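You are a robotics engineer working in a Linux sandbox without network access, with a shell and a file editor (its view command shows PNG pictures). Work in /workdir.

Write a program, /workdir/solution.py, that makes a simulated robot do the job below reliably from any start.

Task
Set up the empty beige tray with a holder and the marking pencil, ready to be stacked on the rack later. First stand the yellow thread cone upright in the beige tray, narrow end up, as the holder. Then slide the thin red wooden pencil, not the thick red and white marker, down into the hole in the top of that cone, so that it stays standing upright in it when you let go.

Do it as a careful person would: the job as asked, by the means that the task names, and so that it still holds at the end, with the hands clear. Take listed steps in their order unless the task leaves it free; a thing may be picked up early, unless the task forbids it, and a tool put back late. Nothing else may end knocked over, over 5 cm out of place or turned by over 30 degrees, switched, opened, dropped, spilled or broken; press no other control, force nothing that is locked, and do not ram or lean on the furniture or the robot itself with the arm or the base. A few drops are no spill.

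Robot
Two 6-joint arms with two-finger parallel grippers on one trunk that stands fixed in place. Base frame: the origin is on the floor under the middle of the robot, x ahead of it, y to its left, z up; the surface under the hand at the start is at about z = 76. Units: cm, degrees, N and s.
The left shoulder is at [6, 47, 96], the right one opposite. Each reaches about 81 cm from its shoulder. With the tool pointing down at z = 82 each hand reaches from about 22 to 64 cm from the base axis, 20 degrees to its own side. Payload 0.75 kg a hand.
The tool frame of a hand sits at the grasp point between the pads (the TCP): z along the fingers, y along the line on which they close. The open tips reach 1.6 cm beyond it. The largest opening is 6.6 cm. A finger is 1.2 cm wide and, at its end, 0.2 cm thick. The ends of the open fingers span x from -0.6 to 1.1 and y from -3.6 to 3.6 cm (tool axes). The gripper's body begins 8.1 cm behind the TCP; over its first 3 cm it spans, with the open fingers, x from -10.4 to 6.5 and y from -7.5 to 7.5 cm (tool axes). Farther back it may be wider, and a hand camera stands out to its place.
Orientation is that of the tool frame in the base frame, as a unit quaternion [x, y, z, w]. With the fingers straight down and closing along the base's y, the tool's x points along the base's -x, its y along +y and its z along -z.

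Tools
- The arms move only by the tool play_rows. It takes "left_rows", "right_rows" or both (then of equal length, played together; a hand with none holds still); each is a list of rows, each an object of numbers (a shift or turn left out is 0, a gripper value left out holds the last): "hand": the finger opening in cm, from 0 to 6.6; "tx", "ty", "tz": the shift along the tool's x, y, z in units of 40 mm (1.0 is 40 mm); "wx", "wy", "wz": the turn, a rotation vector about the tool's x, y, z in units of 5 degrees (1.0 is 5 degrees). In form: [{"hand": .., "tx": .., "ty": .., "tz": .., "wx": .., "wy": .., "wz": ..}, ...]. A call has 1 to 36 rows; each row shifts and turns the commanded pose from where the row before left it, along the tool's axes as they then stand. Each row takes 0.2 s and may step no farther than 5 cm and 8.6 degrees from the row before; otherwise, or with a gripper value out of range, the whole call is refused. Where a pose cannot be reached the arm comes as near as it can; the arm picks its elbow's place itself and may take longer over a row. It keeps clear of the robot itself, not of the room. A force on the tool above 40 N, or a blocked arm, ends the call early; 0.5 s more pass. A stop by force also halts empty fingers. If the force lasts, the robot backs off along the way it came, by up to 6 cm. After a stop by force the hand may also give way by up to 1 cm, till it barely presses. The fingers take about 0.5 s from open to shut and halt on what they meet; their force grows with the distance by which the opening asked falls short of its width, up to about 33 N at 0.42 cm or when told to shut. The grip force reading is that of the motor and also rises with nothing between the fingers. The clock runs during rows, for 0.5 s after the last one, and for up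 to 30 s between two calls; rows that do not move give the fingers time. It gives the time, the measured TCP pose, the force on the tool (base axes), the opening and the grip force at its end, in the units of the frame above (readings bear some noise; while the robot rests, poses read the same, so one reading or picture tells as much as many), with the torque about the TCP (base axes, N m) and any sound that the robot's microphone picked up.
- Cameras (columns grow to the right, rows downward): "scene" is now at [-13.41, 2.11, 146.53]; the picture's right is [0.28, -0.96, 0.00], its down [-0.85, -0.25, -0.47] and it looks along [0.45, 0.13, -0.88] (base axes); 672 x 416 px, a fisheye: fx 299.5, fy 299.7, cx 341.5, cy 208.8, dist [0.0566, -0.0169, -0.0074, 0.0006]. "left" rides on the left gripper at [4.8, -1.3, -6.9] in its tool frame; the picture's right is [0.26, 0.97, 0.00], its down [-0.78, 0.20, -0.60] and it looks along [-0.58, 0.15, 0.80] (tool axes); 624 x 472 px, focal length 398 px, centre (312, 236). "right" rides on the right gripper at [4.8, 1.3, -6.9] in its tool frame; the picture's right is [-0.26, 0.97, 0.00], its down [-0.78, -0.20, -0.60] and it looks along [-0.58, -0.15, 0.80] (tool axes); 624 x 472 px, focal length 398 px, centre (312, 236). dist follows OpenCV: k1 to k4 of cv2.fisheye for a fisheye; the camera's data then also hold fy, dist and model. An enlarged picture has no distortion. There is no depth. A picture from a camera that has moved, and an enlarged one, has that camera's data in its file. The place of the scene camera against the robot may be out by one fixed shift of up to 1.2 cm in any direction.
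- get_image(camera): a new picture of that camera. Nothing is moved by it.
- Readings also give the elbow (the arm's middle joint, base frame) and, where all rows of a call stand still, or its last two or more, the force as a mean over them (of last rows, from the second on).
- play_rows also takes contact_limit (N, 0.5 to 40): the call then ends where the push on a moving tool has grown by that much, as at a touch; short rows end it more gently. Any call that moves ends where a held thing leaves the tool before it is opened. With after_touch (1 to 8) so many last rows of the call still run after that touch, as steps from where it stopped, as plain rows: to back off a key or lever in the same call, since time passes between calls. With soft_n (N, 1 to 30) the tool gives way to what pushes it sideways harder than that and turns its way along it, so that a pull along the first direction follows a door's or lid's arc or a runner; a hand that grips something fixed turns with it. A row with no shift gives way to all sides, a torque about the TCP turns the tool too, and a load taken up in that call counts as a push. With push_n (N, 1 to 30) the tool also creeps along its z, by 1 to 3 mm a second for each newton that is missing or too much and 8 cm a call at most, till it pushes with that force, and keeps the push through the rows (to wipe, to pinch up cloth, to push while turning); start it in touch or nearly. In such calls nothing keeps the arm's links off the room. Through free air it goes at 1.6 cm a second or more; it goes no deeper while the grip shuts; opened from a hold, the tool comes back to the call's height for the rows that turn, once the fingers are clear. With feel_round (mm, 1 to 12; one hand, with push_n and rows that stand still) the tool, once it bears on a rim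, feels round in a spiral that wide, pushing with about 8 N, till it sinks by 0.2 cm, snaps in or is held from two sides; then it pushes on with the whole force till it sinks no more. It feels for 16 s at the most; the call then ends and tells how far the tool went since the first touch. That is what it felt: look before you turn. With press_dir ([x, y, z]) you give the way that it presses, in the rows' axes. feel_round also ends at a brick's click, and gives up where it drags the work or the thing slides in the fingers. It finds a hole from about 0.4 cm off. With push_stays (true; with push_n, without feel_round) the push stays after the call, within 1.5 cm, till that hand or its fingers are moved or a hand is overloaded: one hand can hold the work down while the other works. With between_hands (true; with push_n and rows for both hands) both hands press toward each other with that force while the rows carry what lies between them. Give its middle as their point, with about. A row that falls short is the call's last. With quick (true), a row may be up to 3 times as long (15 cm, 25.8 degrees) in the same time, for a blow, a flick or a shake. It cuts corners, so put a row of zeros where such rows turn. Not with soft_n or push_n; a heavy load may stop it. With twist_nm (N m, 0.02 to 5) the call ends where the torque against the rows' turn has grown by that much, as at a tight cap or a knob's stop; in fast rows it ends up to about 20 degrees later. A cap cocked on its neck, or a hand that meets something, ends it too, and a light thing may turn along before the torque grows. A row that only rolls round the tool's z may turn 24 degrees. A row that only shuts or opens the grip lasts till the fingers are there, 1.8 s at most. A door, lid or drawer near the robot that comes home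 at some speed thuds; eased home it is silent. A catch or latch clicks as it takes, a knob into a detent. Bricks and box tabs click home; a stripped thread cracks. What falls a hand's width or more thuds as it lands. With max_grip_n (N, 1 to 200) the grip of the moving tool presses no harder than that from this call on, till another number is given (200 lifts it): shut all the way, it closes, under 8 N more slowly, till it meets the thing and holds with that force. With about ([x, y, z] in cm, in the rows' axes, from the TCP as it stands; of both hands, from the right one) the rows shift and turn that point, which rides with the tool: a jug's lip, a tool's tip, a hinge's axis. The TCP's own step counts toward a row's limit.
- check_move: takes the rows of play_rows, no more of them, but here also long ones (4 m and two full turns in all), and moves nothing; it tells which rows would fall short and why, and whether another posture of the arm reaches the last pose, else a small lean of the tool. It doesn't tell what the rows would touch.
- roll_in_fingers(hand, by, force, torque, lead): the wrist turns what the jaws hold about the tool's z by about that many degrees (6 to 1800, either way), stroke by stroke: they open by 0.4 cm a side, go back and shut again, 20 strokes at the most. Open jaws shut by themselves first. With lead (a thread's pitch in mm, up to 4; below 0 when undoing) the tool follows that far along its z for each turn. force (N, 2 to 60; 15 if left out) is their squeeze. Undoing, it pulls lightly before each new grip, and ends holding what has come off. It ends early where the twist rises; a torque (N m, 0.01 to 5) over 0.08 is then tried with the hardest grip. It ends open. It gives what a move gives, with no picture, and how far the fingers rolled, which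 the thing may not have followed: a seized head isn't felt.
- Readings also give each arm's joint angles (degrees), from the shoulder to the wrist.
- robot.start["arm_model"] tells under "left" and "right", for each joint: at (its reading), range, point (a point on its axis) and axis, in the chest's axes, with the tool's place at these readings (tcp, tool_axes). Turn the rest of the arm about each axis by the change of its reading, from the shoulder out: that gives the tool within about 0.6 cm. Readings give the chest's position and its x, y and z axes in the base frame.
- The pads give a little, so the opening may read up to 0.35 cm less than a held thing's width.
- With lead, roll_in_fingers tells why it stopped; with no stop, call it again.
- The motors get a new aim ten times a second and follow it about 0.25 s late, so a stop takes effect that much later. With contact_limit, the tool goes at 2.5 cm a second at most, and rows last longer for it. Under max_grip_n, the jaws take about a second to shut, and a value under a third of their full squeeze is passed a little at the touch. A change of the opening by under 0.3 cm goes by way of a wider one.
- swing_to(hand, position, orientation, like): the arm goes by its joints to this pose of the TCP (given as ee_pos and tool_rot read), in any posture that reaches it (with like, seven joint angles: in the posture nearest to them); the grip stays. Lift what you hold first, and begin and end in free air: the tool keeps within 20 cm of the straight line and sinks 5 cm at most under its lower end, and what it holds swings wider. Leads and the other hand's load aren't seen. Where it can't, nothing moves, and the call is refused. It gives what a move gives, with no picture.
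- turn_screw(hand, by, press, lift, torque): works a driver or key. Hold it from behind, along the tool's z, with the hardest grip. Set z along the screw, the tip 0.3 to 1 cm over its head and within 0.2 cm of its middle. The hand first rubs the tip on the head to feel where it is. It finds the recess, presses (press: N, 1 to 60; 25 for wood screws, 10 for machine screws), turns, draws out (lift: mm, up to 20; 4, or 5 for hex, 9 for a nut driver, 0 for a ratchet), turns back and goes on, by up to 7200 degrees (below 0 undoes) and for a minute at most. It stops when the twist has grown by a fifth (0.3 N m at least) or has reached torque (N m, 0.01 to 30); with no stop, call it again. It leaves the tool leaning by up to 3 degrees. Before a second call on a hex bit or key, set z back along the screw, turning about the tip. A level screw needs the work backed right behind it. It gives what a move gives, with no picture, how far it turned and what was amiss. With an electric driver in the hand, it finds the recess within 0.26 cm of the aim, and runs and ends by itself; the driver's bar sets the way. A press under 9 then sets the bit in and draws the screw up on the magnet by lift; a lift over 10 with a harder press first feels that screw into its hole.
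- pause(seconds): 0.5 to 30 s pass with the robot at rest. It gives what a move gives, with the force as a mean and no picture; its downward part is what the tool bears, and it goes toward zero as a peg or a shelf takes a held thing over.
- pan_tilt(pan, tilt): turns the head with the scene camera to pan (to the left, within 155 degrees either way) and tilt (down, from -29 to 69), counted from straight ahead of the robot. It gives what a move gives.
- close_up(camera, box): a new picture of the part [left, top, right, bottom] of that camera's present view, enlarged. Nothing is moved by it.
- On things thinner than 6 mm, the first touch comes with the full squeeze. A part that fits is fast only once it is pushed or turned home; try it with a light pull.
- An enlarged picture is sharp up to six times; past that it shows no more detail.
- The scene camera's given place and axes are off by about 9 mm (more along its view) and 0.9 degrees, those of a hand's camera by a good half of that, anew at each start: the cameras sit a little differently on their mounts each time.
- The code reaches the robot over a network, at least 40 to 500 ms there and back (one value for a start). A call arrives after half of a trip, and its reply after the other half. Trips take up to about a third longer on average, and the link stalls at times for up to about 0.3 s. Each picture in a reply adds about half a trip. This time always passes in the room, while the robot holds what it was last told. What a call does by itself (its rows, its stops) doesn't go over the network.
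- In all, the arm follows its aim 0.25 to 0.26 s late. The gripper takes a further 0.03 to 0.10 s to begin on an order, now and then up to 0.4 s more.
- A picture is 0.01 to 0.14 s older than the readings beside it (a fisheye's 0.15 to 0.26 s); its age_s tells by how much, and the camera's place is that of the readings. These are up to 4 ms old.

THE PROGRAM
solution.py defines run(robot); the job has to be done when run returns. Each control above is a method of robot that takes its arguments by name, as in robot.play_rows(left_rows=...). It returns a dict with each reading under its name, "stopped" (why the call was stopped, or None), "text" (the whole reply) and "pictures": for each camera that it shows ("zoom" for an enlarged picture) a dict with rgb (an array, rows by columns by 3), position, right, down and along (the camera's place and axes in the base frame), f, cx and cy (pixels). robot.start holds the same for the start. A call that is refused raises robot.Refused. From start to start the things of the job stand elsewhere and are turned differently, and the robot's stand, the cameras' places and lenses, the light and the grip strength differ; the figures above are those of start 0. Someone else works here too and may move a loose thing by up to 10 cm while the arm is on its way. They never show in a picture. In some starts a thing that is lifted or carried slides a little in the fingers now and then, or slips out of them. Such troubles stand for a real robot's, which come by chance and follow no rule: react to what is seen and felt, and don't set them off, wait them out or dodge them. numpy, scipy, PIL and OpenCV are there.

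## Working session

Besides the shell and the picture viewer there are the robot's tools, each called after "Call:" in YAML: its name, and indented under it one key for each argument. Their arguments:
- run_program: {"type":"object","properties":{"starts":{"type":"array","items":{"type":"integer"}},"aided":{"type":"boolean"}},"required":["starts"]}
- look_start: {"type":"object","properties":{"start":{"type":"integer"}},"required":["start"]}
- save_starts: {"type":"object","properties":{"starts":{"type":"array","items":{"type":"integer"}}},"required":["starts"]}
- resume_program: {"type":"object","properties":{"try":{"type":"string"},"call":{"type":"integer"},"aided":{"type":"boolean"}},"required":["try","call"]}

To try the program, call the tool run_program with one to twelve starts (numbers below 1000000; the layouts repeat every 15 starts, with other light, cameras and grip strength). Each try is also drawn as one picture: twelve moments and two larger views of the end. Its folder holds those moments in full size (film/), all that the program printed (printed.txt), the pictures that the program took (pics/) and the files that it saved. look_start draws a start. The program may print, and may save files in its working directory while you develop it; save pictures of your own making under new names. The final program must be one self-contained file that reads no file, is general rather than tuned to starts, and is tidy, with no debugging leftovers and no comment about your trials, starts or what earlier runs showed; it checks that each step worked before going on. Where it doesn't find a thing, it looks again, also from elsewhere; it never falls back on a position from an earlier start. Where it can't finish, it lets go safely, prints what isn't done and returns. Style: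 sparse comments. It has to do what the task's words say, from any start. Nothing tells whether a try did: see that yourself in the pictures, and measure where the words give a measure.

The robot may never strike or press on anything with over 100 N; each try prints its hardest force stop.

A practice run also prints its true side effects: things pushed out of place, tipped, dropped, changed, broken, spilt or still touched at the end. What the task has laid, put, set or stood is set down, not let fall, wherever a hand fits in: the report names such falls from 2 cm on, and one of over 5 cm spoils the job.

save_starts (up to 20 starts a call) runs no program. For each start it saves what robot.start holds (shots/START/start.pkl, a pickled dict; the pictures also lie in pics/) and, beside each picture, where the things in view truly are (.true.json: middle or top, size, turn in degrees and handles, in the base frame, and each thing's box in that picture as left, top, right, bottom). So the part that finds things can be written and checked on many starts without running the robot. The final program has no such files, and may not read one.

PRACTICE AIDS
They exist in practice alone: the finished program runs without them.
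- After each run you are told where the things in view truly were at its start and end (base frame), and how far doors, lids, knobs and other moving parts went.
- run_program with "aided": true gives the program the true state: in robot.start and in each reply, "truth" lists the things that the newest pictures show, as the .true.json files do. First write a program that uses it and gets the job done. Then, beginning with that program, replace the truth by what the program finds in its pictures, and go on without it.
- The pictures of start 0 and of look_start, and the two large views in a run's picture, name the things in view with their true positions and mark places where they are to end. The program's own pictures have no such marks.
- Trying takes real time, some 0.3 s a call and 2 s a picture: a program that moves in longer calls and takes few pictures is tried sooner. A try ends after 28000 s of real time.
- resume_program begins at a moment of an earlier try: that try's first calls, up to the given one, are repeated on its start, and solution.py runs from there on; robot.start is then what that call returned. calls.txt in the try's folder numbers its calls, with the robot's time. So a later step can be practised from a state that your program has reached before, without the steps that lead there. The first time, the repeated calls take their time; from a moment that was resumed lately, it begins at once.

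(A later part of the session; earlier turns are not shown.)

View /workdir/runs/009_start5/film.png

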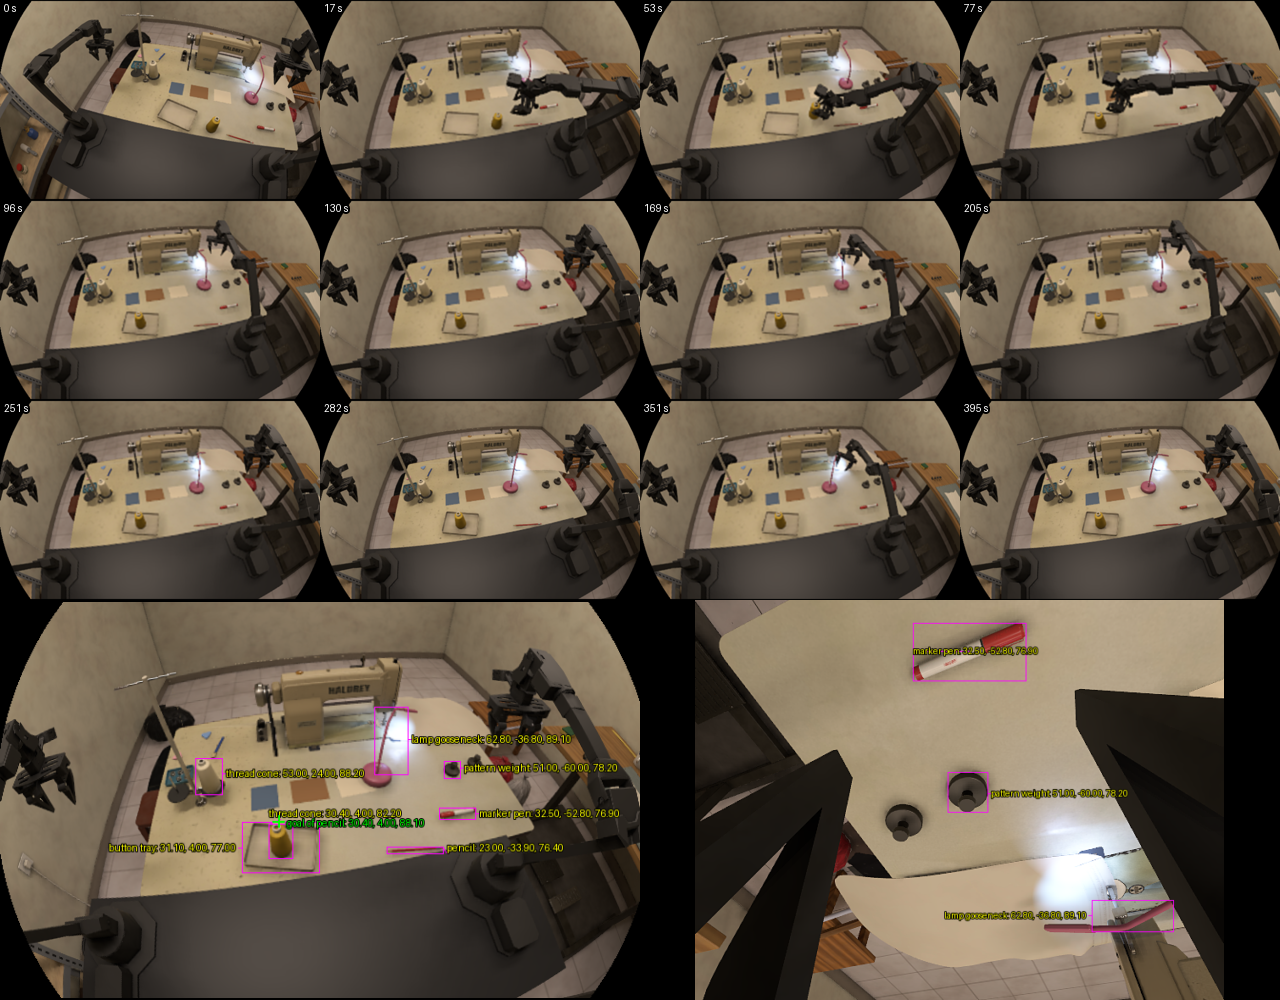

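```bash
cd /workdir && wc -l dev/*.py && cat dev/p1_geom.py && cat dev/p2_see.py
```

```text
   35 dev/d.py
   20 dev/e2.py
   58 dev/e3.py
   15 dev/e4.py
    8 dev/e5.py
   69 dev/e6.py
   20 dev/e7.py
   19 dev/ej.py
   57 dev/harness.py
   67 dev/lib0.py
   14 dev/mont.py
  188 dev/p1_geom.py
  332 dev/p2_see.py
  216 dev/p3_arm.py
  499 dev/p4_job.py
 1617 total
"""Stands the yellow thread cone in the beige tray, then slides the red pencil into its hole."""
from contextlib import suppress
from copy import copy
from dataclasses import dataclass
from functools import cached_property
from itertools import product

import cv2
import numpy as np
from scipy import ndimage, optimize
from scipy.spatial.transform import Rotation

TABLE = 76.0
UP = np.array([0.0, 0.0, 1.0])

CONE_HEIGHT = 11.6
CONE_PROFILE = [(1.2, 3.1), (10.05, 2.19), (10.34, 1.67)]  # height and radius of the thread
PENCIL_LENGTH = 17.2
TRAY_HALF = np.array([10.0, 7.0])
TRAY_FLOOR = 0.4
TRAY_RIM = 2.0

OPEN = 6.6
PENCIL_OPENING = 2.6
TRAVEL_HEIGHT = 100.0
CARRY_GAP = 3.8
ATTEMPTS = 16


class Setback(Exception):
    """A step went wrong; the job goes on from a new look at the table."""


def unit(v):
    v = np.asarray(v, float)
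    return v / np.maximum(np.linalg.norm(v, axis=-1, keepdims=True), 1e-12)


def norm(v):
    return float(np.linalg.norm(v))


def flat(v):
    return np.array([v[0], v[1], 0.0])


def apart(points, place):
    """Distance as seen from above."""
    return np.linalg.norm((points - place)[..., :2], axis=-1)


def at_height(v, z):
    return np.array([v[0], v[1], z])


def heading(degrees):
    return np.array([np.cos(np.radians(degrees)), np.sin(np.radians(degrees)), 0.0])


def azimuth(v):
    return float(np.degrees(np.arctan2(v[1], v[0])))


def wrap(degrees):
    return (degrees + 180.0) % 360.0 - 180.0


def angle(a, b):
    return float(np.degrees(np.arccos(np.clip(unit(a) @ unit(b), -1, 1))))


def turn(vector):
    return Rotation.from_rotvec(vector, degrees=True).as_matrix()


def turn_vector(R):
    return Rotation.from_matrix(R).as_rotvec(degrees=True)


def turn_onto(a, b):
    return turn(unit(np.cross(a, b)) * angle(a, b))


def euler(order, angles):
    return Rotation.from_euler(order, angles, degrees=True).as_matrix()


def frame(z, x):
    z = unit(z)
    x = unit(x - z * (x @ z))
    return np.column_stack([x, np.cross(z, x), z])


@dataclass
class Rod:
    """The cone or the pencil: the end that belongs down, and the way to its other end."""
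    foot: np.ndarray
    axis: np.ndarray

    def at(self, height):
        return self.foot + np.multiply.outer(height, self.axis)

    @property
    def tilt(self):
        return angle(self.axis, UP)

    def seen_from(self, p, R):
        return Rod((self.foot - p) @ R, self.axis @ R)

    def carried_to(self, p, R):
        return Rod(p + R @ self.foot, R @ self.axis)


@dataclass
class Tray:
    centre: np.ndarray
    yaw: float

    def inside(self, points):
        """How far points lie within the rim, seen from above."""
        local = (points - self.centre) @ euler("Z", self.yaw)
        return np.min(TRAY_HALF - np.abs(local[..., :2]), axis=-1)


class View:
    """A picture with its camera."""

    def __init__(self, picture, table_colour=1.0):
        self.rgb = (picture["rgb"] / table_colour).astype(np.float32)
        self.p = np.array(picture["position"], float)
        axes = np.column_stack([picture["right"], picture["down"], picture["along"]])
        self.R = Rotation.from_matrix(axes).as_matrix()
        self.f = np.array([picture["f"], picture.get("fy", picture["f"])], float)
        self.c = np.array([picture["cx"], picture["cy"]], float)
        self.fisheye = picture["dist"] if picture.get("model") == "fisheye" else None
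        self.size = np.array(self.rgb.shape[1::-1])

    @cached_property
    def tint(self):
        """Per pixel: redness, yellowness and brightness, all relative to the table."""
        c = cv2.GaussianBlur(self.rgb, (0, 0), 0.8)
        log = np.log(c + 0.03)
        return np.dstack([log[..., 0] - log[..., 1], log[..., 1] - log[..., 2], c.max(-1)])

    def project(self, points):
        q = (np.asarray(points, float) - self.p) @ self.R
        if self.fisheye is None:
            return q[..., :2] / np.maximum(q[..., 2:], 0.1) * self.f + self.c
        r = np.maximum(np.linalg.norm(q[..., :2], axis=-1, keepdims=True), 1e-9)
        t = np.arctan2(r, q[..., 2:])
        t = t * (1 + sum(k * t ** (2 * i + 2) for i, k in enumerate(self.fisheye)))
        return q[..., :2] / r * t * self.f + self.c

    def ray(self, pixels):
        m = (np.asarray(pixels, float) - self.c) / self.f
        return unit(np.concatenate([m, np.ones(m.shape[:-1] + (1,))], -1) @ self.R.T)

    def hit(self, pixels, z):
        d = self.ray(pixels)
        return self.p + d * (z - self.p[2]) / np.minimum(d[..., 2:], -1e-3)

    def scale(self, point):
        """Pixels per cm at a point."""
        return self.f[0] / max((point - self.p) @ self.R[:, 2], 1.0)

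    def shows(self, pixels, margin=0):
        return np.all((pixels >= margin) & (pixels <= self.size - 1 - margin), axis=-1)

    def sample(self, pixels, image=None):
        pixels = np.asarray(pixels, np.float32)
        grid = pixels if pixels.ndim == 3 else pixels.reshape(1, -1, 2)
        out = cv2.remap(self.rgb if image is None else image, grid, None, cv2.INTER_LINEAR,
                        borderMode=cv2.BORDER_REPLICATE)
        return out if pixels.ndim == 3 else out[0]

    def tint_at(self, points):
        """The tint at places in the room; black where the picture does not show them."""
        pixels = self.project(points)
        return self.sample(pixels, self.tint) * self.shows(pixels)[..., None]

    def aligned(self, seen, known):
        """This view, with its camera moved so that a cone seen in it is where it is known to be."""
        view, Q = copy(self), turn_onto(seen.axis, known.axis)
        view.R, view.p = Q @ self.R, known.at(CONE_HEIGHT) + Q @ (self.p - seen.at(CONE_HEIGHT))
        return view

    def along_ray(self, point, z):
        return self.p + (point - self.p) * (z - self.p[2]) / (point[2] - self.p[2])


def table_grid(x_range, y_range, step, z):
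    xs, ys = np.arange(*x_range, step), np.arange(*y_range, step)
    return np.stack(np.meshgrid(xs, ys, [z], indexing="ij"), -1)[:, :, 0]


def table_colour(view):
    pixels = view.project(table_grid((36, 56), (-50, 45), 1.0, TABLE).reshape(-1, 3))
    colours = view.sample(pixels[view.shows(pixels)])
    total = colours.sum(1)
    return np.median(colours[total > 0.7 * np.percentile(total, 75)], axis=0)


def yellow_outlines(view):
    """Edge points of the yellow patches in a picture, the largest patch first."""
    red, yellow, bright = np.moveaxis(view.tint, -1, 0)
    mask = (yellow > 0.55) & (red > -0.1) & (red < 0.36) & (bright > 0.1)
    mask = cv2.morphologyEx(mask.astype(np.uint8), cv2.MORPH_OPEN, np.ones((3, 3), np.uint8))
    smooth = cv2.GaussianBlur(mask.astype(np.float32), (0, 0), 2.0)
    slope = np.dstack(np.gradient(smooth)[::-1])
    contours = cv2.findContours(mask, cv2.RETR_EXTERNAL, cv2.CHAIN_APPROX_NONE)[0]
    outlines = []
    for contour in sorted(contours, key=cv2.contourArea, reverse=True)[:4]:
        points = contour[::max(1, len(contour) // 220), 0].astype(float)
        points = points[view.shows(points, 6)]
        if cv2.contourArea(contour) < 150 or len(points) < 30:
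            continue
        out = -unit(view.sample(points, slope))
        steps = np.arange(-3.5, 4.6, 0.5)
        across = view.sample(points[:, None] + steps[:, None] * out[:, None])
        change = across[:, :1] - across[:, -1:]
        share = ((across - across[:, -1:]) * change).sum(-1) / ((change**2).sum(-1) + 1e-6)
        edge = steps[0] - 0.25 + 0.5 * np.clip(share, 0, 1).sum(1)
        weight = np.where(across[:, -1].max(-1) > 0.3, 1.0, 0.3)
        outlines.append((points + edge[:, None] * out, weight, cv2.contourArea(contour)))
    return outlines


def cone_hull(view, cone):
    t = np.linspace(0, 2 * np.pi, 48, endpoint=False)
    ring = np.column_stack([np.cos(t), np.sin(t)]) @ frame(cone.axis, view.p - cone.foot)[:, :2].T
    pixels = view.project(np.vstack([cone.at(h) + r * ring for h, r in CONE_PROFILE]))
    return pixels[cv2.convexHull(pixels.astype(np.float32), returnPoints=False)[:, 0]]


def fit_cone(view, outline, guess, place_slack, tilt_slack):
    """The cone whose outline fits the edge points best, and the share of them that it explains."""
    points, weight, _ = outline
    axes = frame(guess.axis, view.p - guess.foot)

    def cone(x):
        axis = unit(axes @ [x[3], x[4], 1.0])
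        return Rod(guess.at(6.0) + x[:3] - 6.0 * axis, axis)

    def outside(x):
        hull = cone_hull(view, cone(x))
        normal = unit((np.roll(hull, -1, 0) - hull) @ [[0, -1], [1, 0]])
        return (points @ normal.T - (hull * normal).sum(1)).max(1)

    x = np.zeros(5)
    stiffness = 3.0 / np.array([*place_slack, *np.radians([tilt_slack] * 2)])
    fine = max(0.8, 0.03 * view.scale(guess.at(6.0)))
    for tolerance in (30 * fine, 5 * fine, fine):
        def misfit(x):
            e = outside(x) / tolerance
            return np.r_[weight * np.sign(e) * np.sqrt(np.log1p(e * e)), x * stiffness * fine / tolerance]
        x = optimize.least_squares(misfit, x, x_scale=[1, 1, 1, 0.2, 0.2], max_nfev=25, ftol=1e-4).x
    return cone(x), float(np.average(np.abs(outside(x)) < 1.5 * fine, weights=weight))


def cone_cover(view, cone):
    """The share of the cone's outline, as far as no hand hides it, that is yellow."""
    mask = np.zeros(view.rgb.shape[:2], np.uint8)
    cv2.fillConvexPoly(mask, np.clip(cone_hull(view, cone), -5000, 5000).astype(np.int32), 1)
    _, yellow, bright = view.tint[mask > 0].T
    return np.sum(yellow > 0.55) / max(1, np.sum((yellow > 0.55) | (bright > 0.4)))


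def track_cone(view, guess, tilt_slack=4.0):
    """The cone near where it is expected, or None."""
    for outline in yellow_outlines(view)[:1]:
        cone, share = fit_cone(view, outline, guess, [4.0] * 3, tilt_slack)
        if share > 0.5 and cone_cover(view, cone) > 0.7:
            return cone
    return None


def underside(cone):
    """The height of the cone's lowest point."""
    return min(cone.at(h)[2] - r * norm(cone.axis[:2]) for h, r in [(0.0, 3.1), CONE_PROFILE[1]])


def find_cone(view):
    """The cone standing, leaning or lying anywhere on the table, or None."""
    for outline in yellow_outlines(view):
        middle = outline[0].mean(0)
        place = view.hit(middle, TABLE + 5.6)
        if not (10 < place[0] < 80 and abs(place[1]) < 75 and outline[2] > 10 * view.scale(place)**2):
            continue
        cone, share = fit_cone(view, outline, Rod(at_height(place, TABLE), UP), [4, 4, 0.5], 3.0)
        if share < 0.68 or cone.tilt > 8:
            place = view.hit(middle, TABLE + 3.0)
            fits = [fit_cone(view, outline, Rod(place - 5.6 * heading(yaw), heading(yaw)), [4, 4, 0.5], 25.0)
                    for yaw in range(0, 360, 45)]
            cone, share = max([(cone, share + 0.08), *fits], key=lambda fit: fit[1])
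        if share > 0.5 and cone_cover(view, cone) > 0.7:
            middle = view.along_ray(cone.at(5.6), cone.at(5.6)[2] + TABLE + 0.2 - underside(cone))
            axis = UP if cone.tilt < 6 else cone.axis
            return Rod(middle - 5.6 * axis, axis)
    return None


def turned_grids(centre, half, step, yaws):
    """Square grids on a level plane; the first index runs along the yaw."""
    s = np.arange(-half, half, step)
    for yaw in yaws:
        yield yaw, centre + s[:, None, None] * heading(yaw) + s[None, :, None] * heading(yaw + 90)


def either_side(image, reach, axis):
    return np.roll(image, reach, axis), np.roll(image, -reach, axis)


def find_tray(view, centre, half, yaws=range(0, 180, 3)):
    """The rectangle of the tray's shaded walls, and how clearly it shows."""
    step = 0.25
    best = (None, 0.0)
    for yaw, grid in turned_grids(at_height(centre, TABLE + 1.0), half, step, yaws):
        red, yellow, bright = np.moveaxis(view.tint_at(grid), -1, 0)
        beige = (np.abs(red) < 0.15) & (np.abs(yellow) < 0.25) & (bright > 0.2)
        level = cv2.GaussianBlur(np.log(bright + 0.05), (0, 0), 1.2)
        sides = []
        for axis in (0, 1):
            shade = np.minimum(*either_side(level, 6, axis)) - level
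            shade = np.clip(shade / 0.12, -0.3, 1) * np.logical_and(*either_side(beige, 6, axis)) * beige
            shade = ndimage.uniform_filter1d(shade, int((2 * TRAY_HALF[1 - axis] - 2) / step), 1 - axis)
            sides += either_side(ndimage.uniform_filter1d(shade, 3, axis), round((TRAY_HALF[axis] - 0.2) / step), axis)
        score = sum(np.sqrt(np.maximum(side, 0) + 0.05) for side in sides)**2 / 16 - 0.05
        score *= cv2.blur(beige.astype(np.float32), (40, 60)) > 0.3
        i = np.unravel_index(score.argmax(), score.shape)
        if score[i] > best[1]:
            best = (Tray(at_height(grid[i], TABLE), yaw), float(score[i]))
    return best


class Table:
    """Where the table top is bare, and where the lamp stands on it."""

    def __init__(self, view):
        self.grid = table_grid((15, 76), (-65, 55), 0.5, TABLE)
        red, yellow, bright = np.moveaxis(view.tint_at(self.grid), -1, 0)
        self.bare = (np.abs(red) < 0.13) & (yellow > -0.3) & (bright > 0.5)
        pink = ndimage.distance_transform_edt((red > 0.17) & (yellow < -0.22) & (bright > 0.3))
        self.lamp = self.grid[pink >= pink.max() / 2].mean(0) - [1.5, 0, 0] if pink.max() > 4 else None

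    def room(self, without):
        """Per grid point: the distance to the nearest thing or edge, not counting a rod that has gone."""
        gone = apart(self.grid[:, :, None], without.at(np.arange(0, 20.0, 2))).min(-1) < 4
        return 0.5 * ndimage.distance_transform_edt(np.pad(self.bare | gone, 1))[1:-1, 1:-1]


def paint(tint):
    """How much a tint is the pencil's red rather than the lamp's pink or a dark corner."""
    red, yellow, bright = np.moveaxis(tint, -1, 0)
    red = (red - 2.0 * np.clip(-yellow - 0.33, 0, 0.15)) / np.sqrt(bright + 0.03)
    return np.clip(red, 0, 1) * np.clip((bright - 0.05) / 0.08, 0, 1)


def red_strokes(view, centre, half, count=4):
    """The most likely places of a thin red line of the pencil's length lying on the table."""
    step, found = 0.25, []
    for yaw, grid in turned_grids(at_height(centre, TABLE + 0.5), half, step, range(0, 180, 3)):
        tint = view.tint_at(grid)
        red = paint(tint)
        ridge = np.clip((red - np.maximum(*either_side(red, 3, 1))) / 0.2, 0, 1)
        ridge *= np.minimum(*either_side(tint[..., 2], 4, 1)) > 0.3
        score = ndimage.uniform_filter1d(ridge, int(13 / step), 0)
        score -= 0.5 * np.maximum(*either_side(score, int(16 / step), 0))
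        for _ in range(2):
            i, j = np.unravel_index(score.argmax(), score.shape)
            found.append((score[i, j], grid[i, j], heading(yaw)))
            score[max(0, i - 60):i + 60, max(0, j - 12):j + 12] = 0
    strokes = []
    for score, middle, axis in sorted(found, key=lambda f: -f[0]):
        if score > 0.15 and all(norm(middle - other.at(8.6)) > 5 for other in strokes):
            strokes.append(Rod(middle - 8.6 * axis, axis))
    return strokes[:count]


def trace_pencil(view, guess, slack, span=(1.5, 14.8)):
    """The plane through the camera that holds the pencil: its normal, and how clear the line is."""
    heights = np.linspace(*span, 60)
    heights = heights[view.shows(view.project(guess.at(heights)), 2)]
    if len(heights) < 12:
        return None, 0.0
    heights = np.linspace(heights[0], heights[-1], 60)
    side = unit(np.cross(guess.axis, guess.foot - view.p))
    step = 0.05
    offsets = step * np.arange(-round((slack + 1) / step), round((slack + 1) / step) + 1)
    strip = guess.at(heights)[:, None] + offsets[:, None] * side
    red = paint(view.tint_at(strip))
    core = ndimage.uniform_filter1d(red, 11, 1)
    ground = np.maximum(*either_side(ndimage.uniform_filter1d(red, 3, 1), 14, 1))
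    ridge = np.clip((core - ground) / 0.25, 0, 1)
    ends = np.arange(20, len(offsets) - 20, 2)
    t, rows = np.linspace(0, 1, 60), np.arange(60)
    lines = np.rint(ends[:, None, None] * (1 - t) + ends[None, :, None] * t).astype(int)
    scores = (ridge[rows, lines] + 0.2 * (core - ground)[rows, lines]).mean(-1)
    line = lines[np.unravel_index(scores.argmax(), scores.shape)]
    good = ridge[rows, line] > 0.4
    if good.sum() < 12:
        return None, 0.0
    window = line[good, None] + np.arange(-13, 14)
    excess = red[rows[good, None], window] - ground[rows, line][good, None]
    mass = np.clip(excess / excess.max(1, keepdims=True) * 4 - 1, 0, 1)
    middle = (mass * offsets[window]).sum(1) / mass.sum(1)
    weight = np.ones(len(middle))
    for _ in range(6):
        fit = np.polyfit(heights[good], middle, 1, w=weight)
        weight = 1 / np.hypot(1, (np.polyval(fit, heights[good]) - middle) / 0.04)
    a, b = (guess.at(h) + np.polyval(fit, h) * side - view.p for h in span)
    return unit(np.cross(a, b)), float(ridge[rows, line].mean())


def pencil_ends(view, guess, slack, hidden_below=-99.0):
    """Slides the pattern of point, paint, ferrule and eraser along a line: shift and match."""
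    step = 0.05
    heights = np.arange(-slack - 2, PENCIL_LENGTH + slack + 2, step)
    side = unit(np.cross(guess.axis, guess.foot - view.p))
    tint = view.tint_at(guess.at(heights)[:, None] + np.arange(-8, 9)[:, None] * 0.1 * side)
    red = paint(tint)
    ridge = red[:, 5:12].max(1) - np.minimum(red[:, :2].mean(1), red[:, -2:].mean(1)).clip(0)
    core = tint[:, 7:10].mean(1)
    wood = np.clip((core[:, 1] - 0.75 * core[:, 0]) / 0.1, 0, 1) * (ridge > 0.08) * (core[:, 1] > 0.1)
    seen = ((core[:, 2] > 0.25) | (ridge > 0.5)) & (heights > hidden_below)
    painted = (np.clip((ridge - 0.1) / 0.2, 0, 1) * (1 - wood) * 2 - 1) * seen
    shifts = np.arange(-slack, slack + step, step)
    h = heights - shifts[:, None]
    pattern = ((h > 1.5) & (h < 14.7)) | ((h > 16.1) & (h < PENCIL_LENGTH))
    match = (pattern @ painted + ((h > 0.4) & (h < 1.5)) @ (wood * seen)) * step
    return float(np.median(shifts[match > match.max() - 0.03])), float(match.max())


def crossing(planes, guess):
    """The rod in which two planes (normal, point) meet, level with a guess."""
    normals = [normal for normal, _ in planes]
    axis = unit(np.cross(*normals))
    axis *= np.sign(axis @ guess.axis)
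    return Rod(np.linalg.solve([*normals, axis], [n @ p for n, p in planes] + [axis @ guess.foot]), axis)


def at_rest(view, pencil, tray):
    """Moves a pencil along the lines of sight to where the table, the tray's floor and its rim bear it."""
    along = np.linspace(-0.5, 0.5, 70) * PENCIL_LENGTH
    slopes = np.linspace(-0.4, 0.4, 81)
    for _ in range(3):
        inside = tray.inside(pencil.at(along + PENCIL_LENGTH / 2))
        ground = np.full(70, TRAY_FLOOR * (inside.mean() > 0))
        if inside.max() > 0.8 and inside.min() < -0.8:
            ground = np.where(np.abs(inside) < 0.3, TRAY_RIM, TRAY_FLOOR * (inside > 0))
        middles = (ground - np.outer(slopes, along)).max(1) + 0.01 * np.abs(slopes)
        heights = TABLE + 0.4 + middles.min() + slopes[middles.argmin()] * along[[0, -1]]
        a, b = map(view.along_ray, pencil.at([0, PENCIL_LENGTH]), heights)
        pencil = Rod((a + b) / 2 - unit(b - a) * PENCIL_LENGTH / 2, unit(b - a))
    return pencil


def lying_pencil(view, guess, slack, tray):
    """The pencil lying near a guess, and how much of its pattern is seen (cm)."""
    for reach in (slack, 0.4):
        normal, _ = trace_pencil(view, guess, reach)
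        if normal is None:
            return None, 0.0
        level = frame(guess.axis, UP)[:, 0]
        guess = at_rest(view, crossing([(normal, view.p), (level, guess.foot)], guess), tray)
    turned = Rod(guess.at(PENCIL_LENGTH), -guess.axis)
    fits = [(rod, *pencil_ends(view, rod, slack + 1.5)) for rod in (guess, turned)]
    rod, shift, match = fits[int(fits[1][2] > fits[0][2] + 0.3)]
    return Rod(rod.at(shift), rod.axis), match


def standing_pencil(views, guess, slack, cone):
    """The pencil over or in the cone's hole, from two views, or None."""
    for reach in (slack, 0.5):
        hidden = (cone.at(CONE_HEIGHT) - guess.foot) @ guess.axis
        span = (np.clip(hidden + 0.8, 1.5, 13), 13.0 if hidden < 5 else 17.0)
        normals = [trace_pencil(view, guess, reach, span)[0] for view in views]
        if any(normal is None for normal in normals):
            return None
        guess = crossing([(normal, view.p) for normal, view in zip(normals, views)], guess)
    shifts, matches = np.transpose([pencil_ends(view, guess, 3.5, hidden) for view in views])
    if matches.max() < 2.5:
        return None
    agreed = abs(shifts[0] - shifts[1]) < 1
    return Rod(guess.at(shifts.mean() if agreed else shifts[matches.argmax()]), guess.axis)


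def holds_pencil(view, cone):
    """Whether the pencil stands in the cone, all the way down."""
    normal, _ = trace_pencil(view, cone, 1.2, (12.3, 17.0))
    if normal is None or abs((cone.at(CONE_HEIGHT) - view.p) @ normal) > 0.5:
        return False
    pencil = crossing([(normal, view.p), (unit(np.cross(normal, UP)), cone.foot)], cone)
    shift, match = pencil_ends(view, pencil, 3.5, CONE_HEIGHT)
    return abs(shift) < 1.5 and match > 2.5 and pencil.tilt < 12


class Eyes:
    """The cameras; `shift` is the scene camera's error as a hand's camera has measured it."""

    def __init__(self, robot):
        self.robot, self.shift = robot, np.zeros(3)
        self.colours = {side: table_colour(View(robot.start["pictures"][side])) for side in ("left", "right")}
        robot.pan_tilt(pan=-10, tilt=52)
        self.wide = View(robot.get_image(camera="scene")["pictures"]["scene"])
        self.colours["scene"] = table_colour(self.wide)

    def developed(self, picture, camera):
        view = View(picture, self.colours[camera])
        if camera == "scene":
            view.p += self.shift
        return view

    def view(self, camera):
        return self.developed(self.robot.get_image(camera=camera)["pictures"][camera], camera)

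    def zoom(self, point, half):
        radius = min(half * self.wide.f[0] / norm(point - self.wide.p), self.wide.size[1] / 2 - 1)
        middle = np.clip(self.wide.project(point - self.shift), radius, self.wide.size - radius)
        box = np.r_[middle - radius, middle + radius].tolist()
        return self.developed(self.robot.close_up(camera="scene", box=box)["pictures"]["zoom"], "scene")
```

```bash
cd /workdir && cat dev/p3_arm.py
```

```text
class Arm:
    """One arm: its kinematics, and moves given as poses in the base frame."""

    def __init__(self, robot, readings, side):
        self.robot, self.readings, self.side = robot, readings, side
        model = robot.start["arm_model"][side]
        point = np.array(model["point"])
        self.shoulder = point[1] + robot.start["chest position"]
        self.upper, self.fore = norm(point[3] - point[1]), norm(point[5] - point[3])
        self.hand = norm(model["tcp"] - point[5])
        self.bend = angle(point[3] - point[1], UP) * np.sign(point[3][0] - point[1][0]) - model["at"][1]
        self.limits = np.delete(model["range"], 2, axis=0)
        self.sign = 1.0 if side == "right" else -1.0

    def read(self, name):
        return self.readings[f"{self.side}_{name}"]

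    @property
    def p(self):
        return np.array(self.read("ee_pos"), float)

    @property
    def R(self):
        return Rotation.from_quat(self.read("tool_rot")).as_matrix()

    @property
    def pose(self):
        return self.p, self.R

    @property
    def width(self):
        return self.read("grip_width")

    def bearing(self, p):
        return azimuth(p - self.shoulder)

    def posed(self, p, pitch, lean=0.0, roll=0.0):
        """Tool axes at p: pitch from straight up in the arm's plane, lean out of it, roll."""
        return euler("Z", self.bearing(p)) @ euler("YXZ", [pitch, lean, roll])

    def angles(self, p, R):
        a = Rotation.from_matrix(euler("Z", -self.bearing(p)) @ R).as_euler("YXZ", degrees=True)
        return np.array([a[0] % 360, a[1], a[2]])

    def links(self, wrist):
        """The pitch of the upper arm and of the forearm for a place of the wrist."""
        r, z = apart(wrist, self.shoulder), wrist[2] - self.shoulder[2]
        d = np.hypot(r, z)
        upper = np.arctan2(r, z) - np.arccos(min(1.0, (self.upper**2 + d**2 - self.fore**2) / (2 * self.upper * d)))
        fore = np.arctan2(r - self.upper * np.sin(upper), z - self.upper * np.cos(upper))
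        return np.degrees(upper), np.degrees(fore) % 360

    def joints(self, p, R):
        """Joint angles for a pose, or None where it is out of reach."""
        wrist = p - self.hand * R[:, 2]
        out = wrist - self.shoulder
        if not 15 < norm(out) < self.upper + self.fore - 0.7 or norm(out[:2]) < 9:
            return None
        upper, fore = self.links(wrist)
        M = euler("ZY", [azimuth(out), fore]).T @ R
        twist = (azimuth(M[:, 2]) + 90) % 180 - 90 if norm(M[:2, 2]) > 0.02 else 0.0
        M = euler("Z", -twist) @ M
        pitch = np.degrees(np.arctan2(M[0, 2], M[2, 2]))
        roll = azimuth((euler("Y", -pitch) @ M)[:, 0])
        lift = upper - self.bend
        q = np.array([azimuth(out), lift, fore - lift, twist, pitch, roll])
        if np.any(q < self.limits[:, 0] + 1) or np.any(q > self.limits[:, 1] - 1):
            return None
        return np.insert(q * [self.sign, 1, 1, self.sign, 1, self.sign], 2, 0.0)

    def nearest(self, p, angles):
        """The pose with these angles, drawn toward the middle of the arm's range till it is in reach."""
        R = self.posed(p, *angles)
        inward = at_height(self.shoulder + 42 * heading(self.bearing(p)), p[2]) - p
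        places = (p + share * inward for share in np.linspace(0, 1, 31))
        return next((place for place in places if self.joints(place, R) is not None), p), R

    def line(self, start, end, shares):
        """Poses along a straight line; the lean fades where the wrist is straight, lest it flip over."""
        def kink(p, pitch):
            return pitch - self.links(p - self.hand * self.posed(p, pitch)[:, 2])[1] + 1e-9

        angles = np.array([self.angles(*start), self.angles(*end)])
        kinks = np.array([kink(start[0], angles[0, 0]), kink(end[0], angles[1, 0])])
        poses = []
        for share in shares:
            weights = np.array([1 - share, share])
            p, (pitch, _, roll) = weights @ [start[0], end[0]], weights @ angles
            lean = weights * np.clip(2 * kink(p, pitch) / kinks - 1, 0, 1) @ angles[:, 1]
            poses.append((p, self.posed(p, pitch, lean, roll)))
        return poses

    def swing(self, end):
        return norm(self.angles(*end) - self.angles(*self.pose)) + abs(self.bearing(end[0]) - self.bearing(self.p))

    def rows(self, poses):
        steps = [[*((p1 - p0) @ R0 / 4), *(turn_vector(R0.T @ R1) / 5)]
                 for (p0, R0), (p1, R1) in zip(poses, poses[1:])]
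        return [dict(zip(("tx", "ty", "tz", "wx", "wy", "wz"), map(float, step))) for step in steps]

    def route(self, p, R):
        """Stops that lead to a pose over the things on the table, turning the hand near the robot."""
        high = max(p[2], TRAVEL_HEIGHT)
        old, new = self.angles(*self.pose), self.angles(p, R)
        stops = [(at_height(self.p, TRAVEL_HEIGHT), old)] if self.p[2] < TRAVEL_HEIGHT - 3 else []
        if norm(new - old) > 30:
            stops += [(np.array([min(place[0], 36.0), place[1], high]), angles)
                      for place, angles in ((self.p, old), (p, new)) if place[0] > 38]
        return [self.nearest(*stop) for stop in [*stops, (at_height(p, high), new), (p, new)]]

    def can_pass(self, stops):
        poses = [self.pose]
        for stop in stops:
            poses += self.line(poses[-1], stop, np.linspace(0, 1, 36 // len(stops) + 1)[1:])
        try:
            return "fall short" not in self.robot.check_move(**{f"{self.side}_rows": self.rows(poses)})["text"]
        except self.robot.Refused:
            return False

    def heed(self, reply):
        self.readings.update(reply)
        if reply["stopped"]:
            raise Setback(f"the {self.side} arm was stopped: {reply['stopped']}")

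    def play(self, rows, **options):
        for i in range(0, len(rows), 36):
            self.heed(self.robot.play_rows(**{f"{self.side}_rows": rows[i:i + 36]}, **options))

    def move(self, p, R=None, speed=3.0, spin=7.0):
        """Goes to a pose at about `speed` cm and `spin` degrees a row."""
        end = (p, self.R if R is None else R)
        count = int(np.ceil(1.35 * max(norm(p - self.p) / speed, self.swing(end) / spin, 0.1)))
        while True:
            t = np.linspace(0, 1, count + 1)
            poses = self.line(self.pose, end, 0.3 * t + 0.7 * t * t * (3 - 2 * t))
            if all(norm(turn_vector(a[1].T @ b[1])) < 8.3 for a, b in zip(poses, poses[1:])):
                return self.play(self.rows(poses))
            count += 2

    def reach(self, p, R=None, within=0.3, **pace):
        """Goes to a pose and takes up what the soft joints leave of the way."""
        R = self.R if R is None else R
        for _ in range(3):
            self.move(p, R, **pace)
            if norm((p - self.p) * [1, 1, 0.5]) < within and norm(turn_vector(R.T @ self.R)) < 2:
                break

    def travel(self, p, R, within=0.5):
        *stops, end = self.route(p, R)
        for stop in stops:
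            if norm(stop[0] - end[0]) > 1:
                self.move(*stop)
        self.reach(*end, within=within)

    def grip(self, opening, **options):
        self.play([{"hand": float(opening)}, {}, {}], **options)

    def press_down(self):
        """Creeps down till the hand or its load bears on something."""
        for _ in range(4):
            height = self.p[2]
            self.play([{}] * 7, push_n=2.5, press_dir=(-self.R[2]).tolist())
            if height - self.p[2] < 0.25:
                return
        raise Setback("the hand found nothing to bear on")

    def park(self):
        p = np.array([28.0, -50.0 * self.sign, 112.0])
        R = self.posed(p, 180)
        if norm(self.p - p) > 4 or angle(self.R[:, 2], -UP) > 10:
            self.travel(p, R, within=3)
        if abs(self.read("joint angles")[4]) > 90:
            self.heed(self.robot.swing_to(hand=self.side, position=p.tolist(), like=self.joints(p, R).tolist(),
                                          orientation=Rotation.from_matrix(R).as_quat().tolist()))


@dataclass
class Grasp:
    """A hold on a rod: how far from its foot, from which side, and the tool's pitch against it."""
    arm: Arm
    height: float
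    side: np.ndarray
    pitch: float
    flip: float = 0.0
    ahead: float = 0.0
    roll: float = None

    def pose(self, rod, back=0.0):
        R = frame(rod.axis, self.side) @ euler("YZ", [self.pitch, self.flip])
        p = rod.at(self.height) - self.ahead * R[:, 2]
        pitch, lean, roll = self.arm.angles(p, R)
        self.roll = roll if self.roll is None else self.roll + wrap(roll - self.roll)
        return p - back * R[:, 2], self.arm.posed(p, pitch, lean, np.clip(self.roll, -168, 168))

    @property
    def held(self):
        """The rod in the tool's frame once the pads have centred it."""
        axis = UP @ euler("YZ", [self.pitch, self.flip])
        return Rod(np.array([0, 0, self.ahead]) - self.height * axis, axis)


def placing(held, goal, facing):
    """The tool pose that brings a held rod to a goal, with the hand facing that way round it."""
    R = frame(goal.axis, facing) @ frame(held.axis, np.array([-1.0, 0.0, 1.0])).T
    return goal.foot - R @ held.foot, R


def hand_balls(p, R, opening):
    """The hand as balls: their middles and radii, the fingertips first."""
    y = opening / 2
    half = [(0, y + 0.1, 1.2, 0.4), (0, y + 0.7, -1.5, 0.9), (0, y + 1.5, -5, 1.8), (0, 5.2, -10.5, 2.6),
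            (4.8, 1.0, -8.5, 2.4), (-7.6, 2.0, -11, 3.5), (0, 0, -11, 3.5), (0, 0, -16, 4.0), (0, 0, -21, 4.5)]
    balls = np.array([(x, sign * y, z, r) for x, y, z, r in half for sign in (1, -1)])
    return p + balls[:, :3] @ R.T, balls[:, 3]
```

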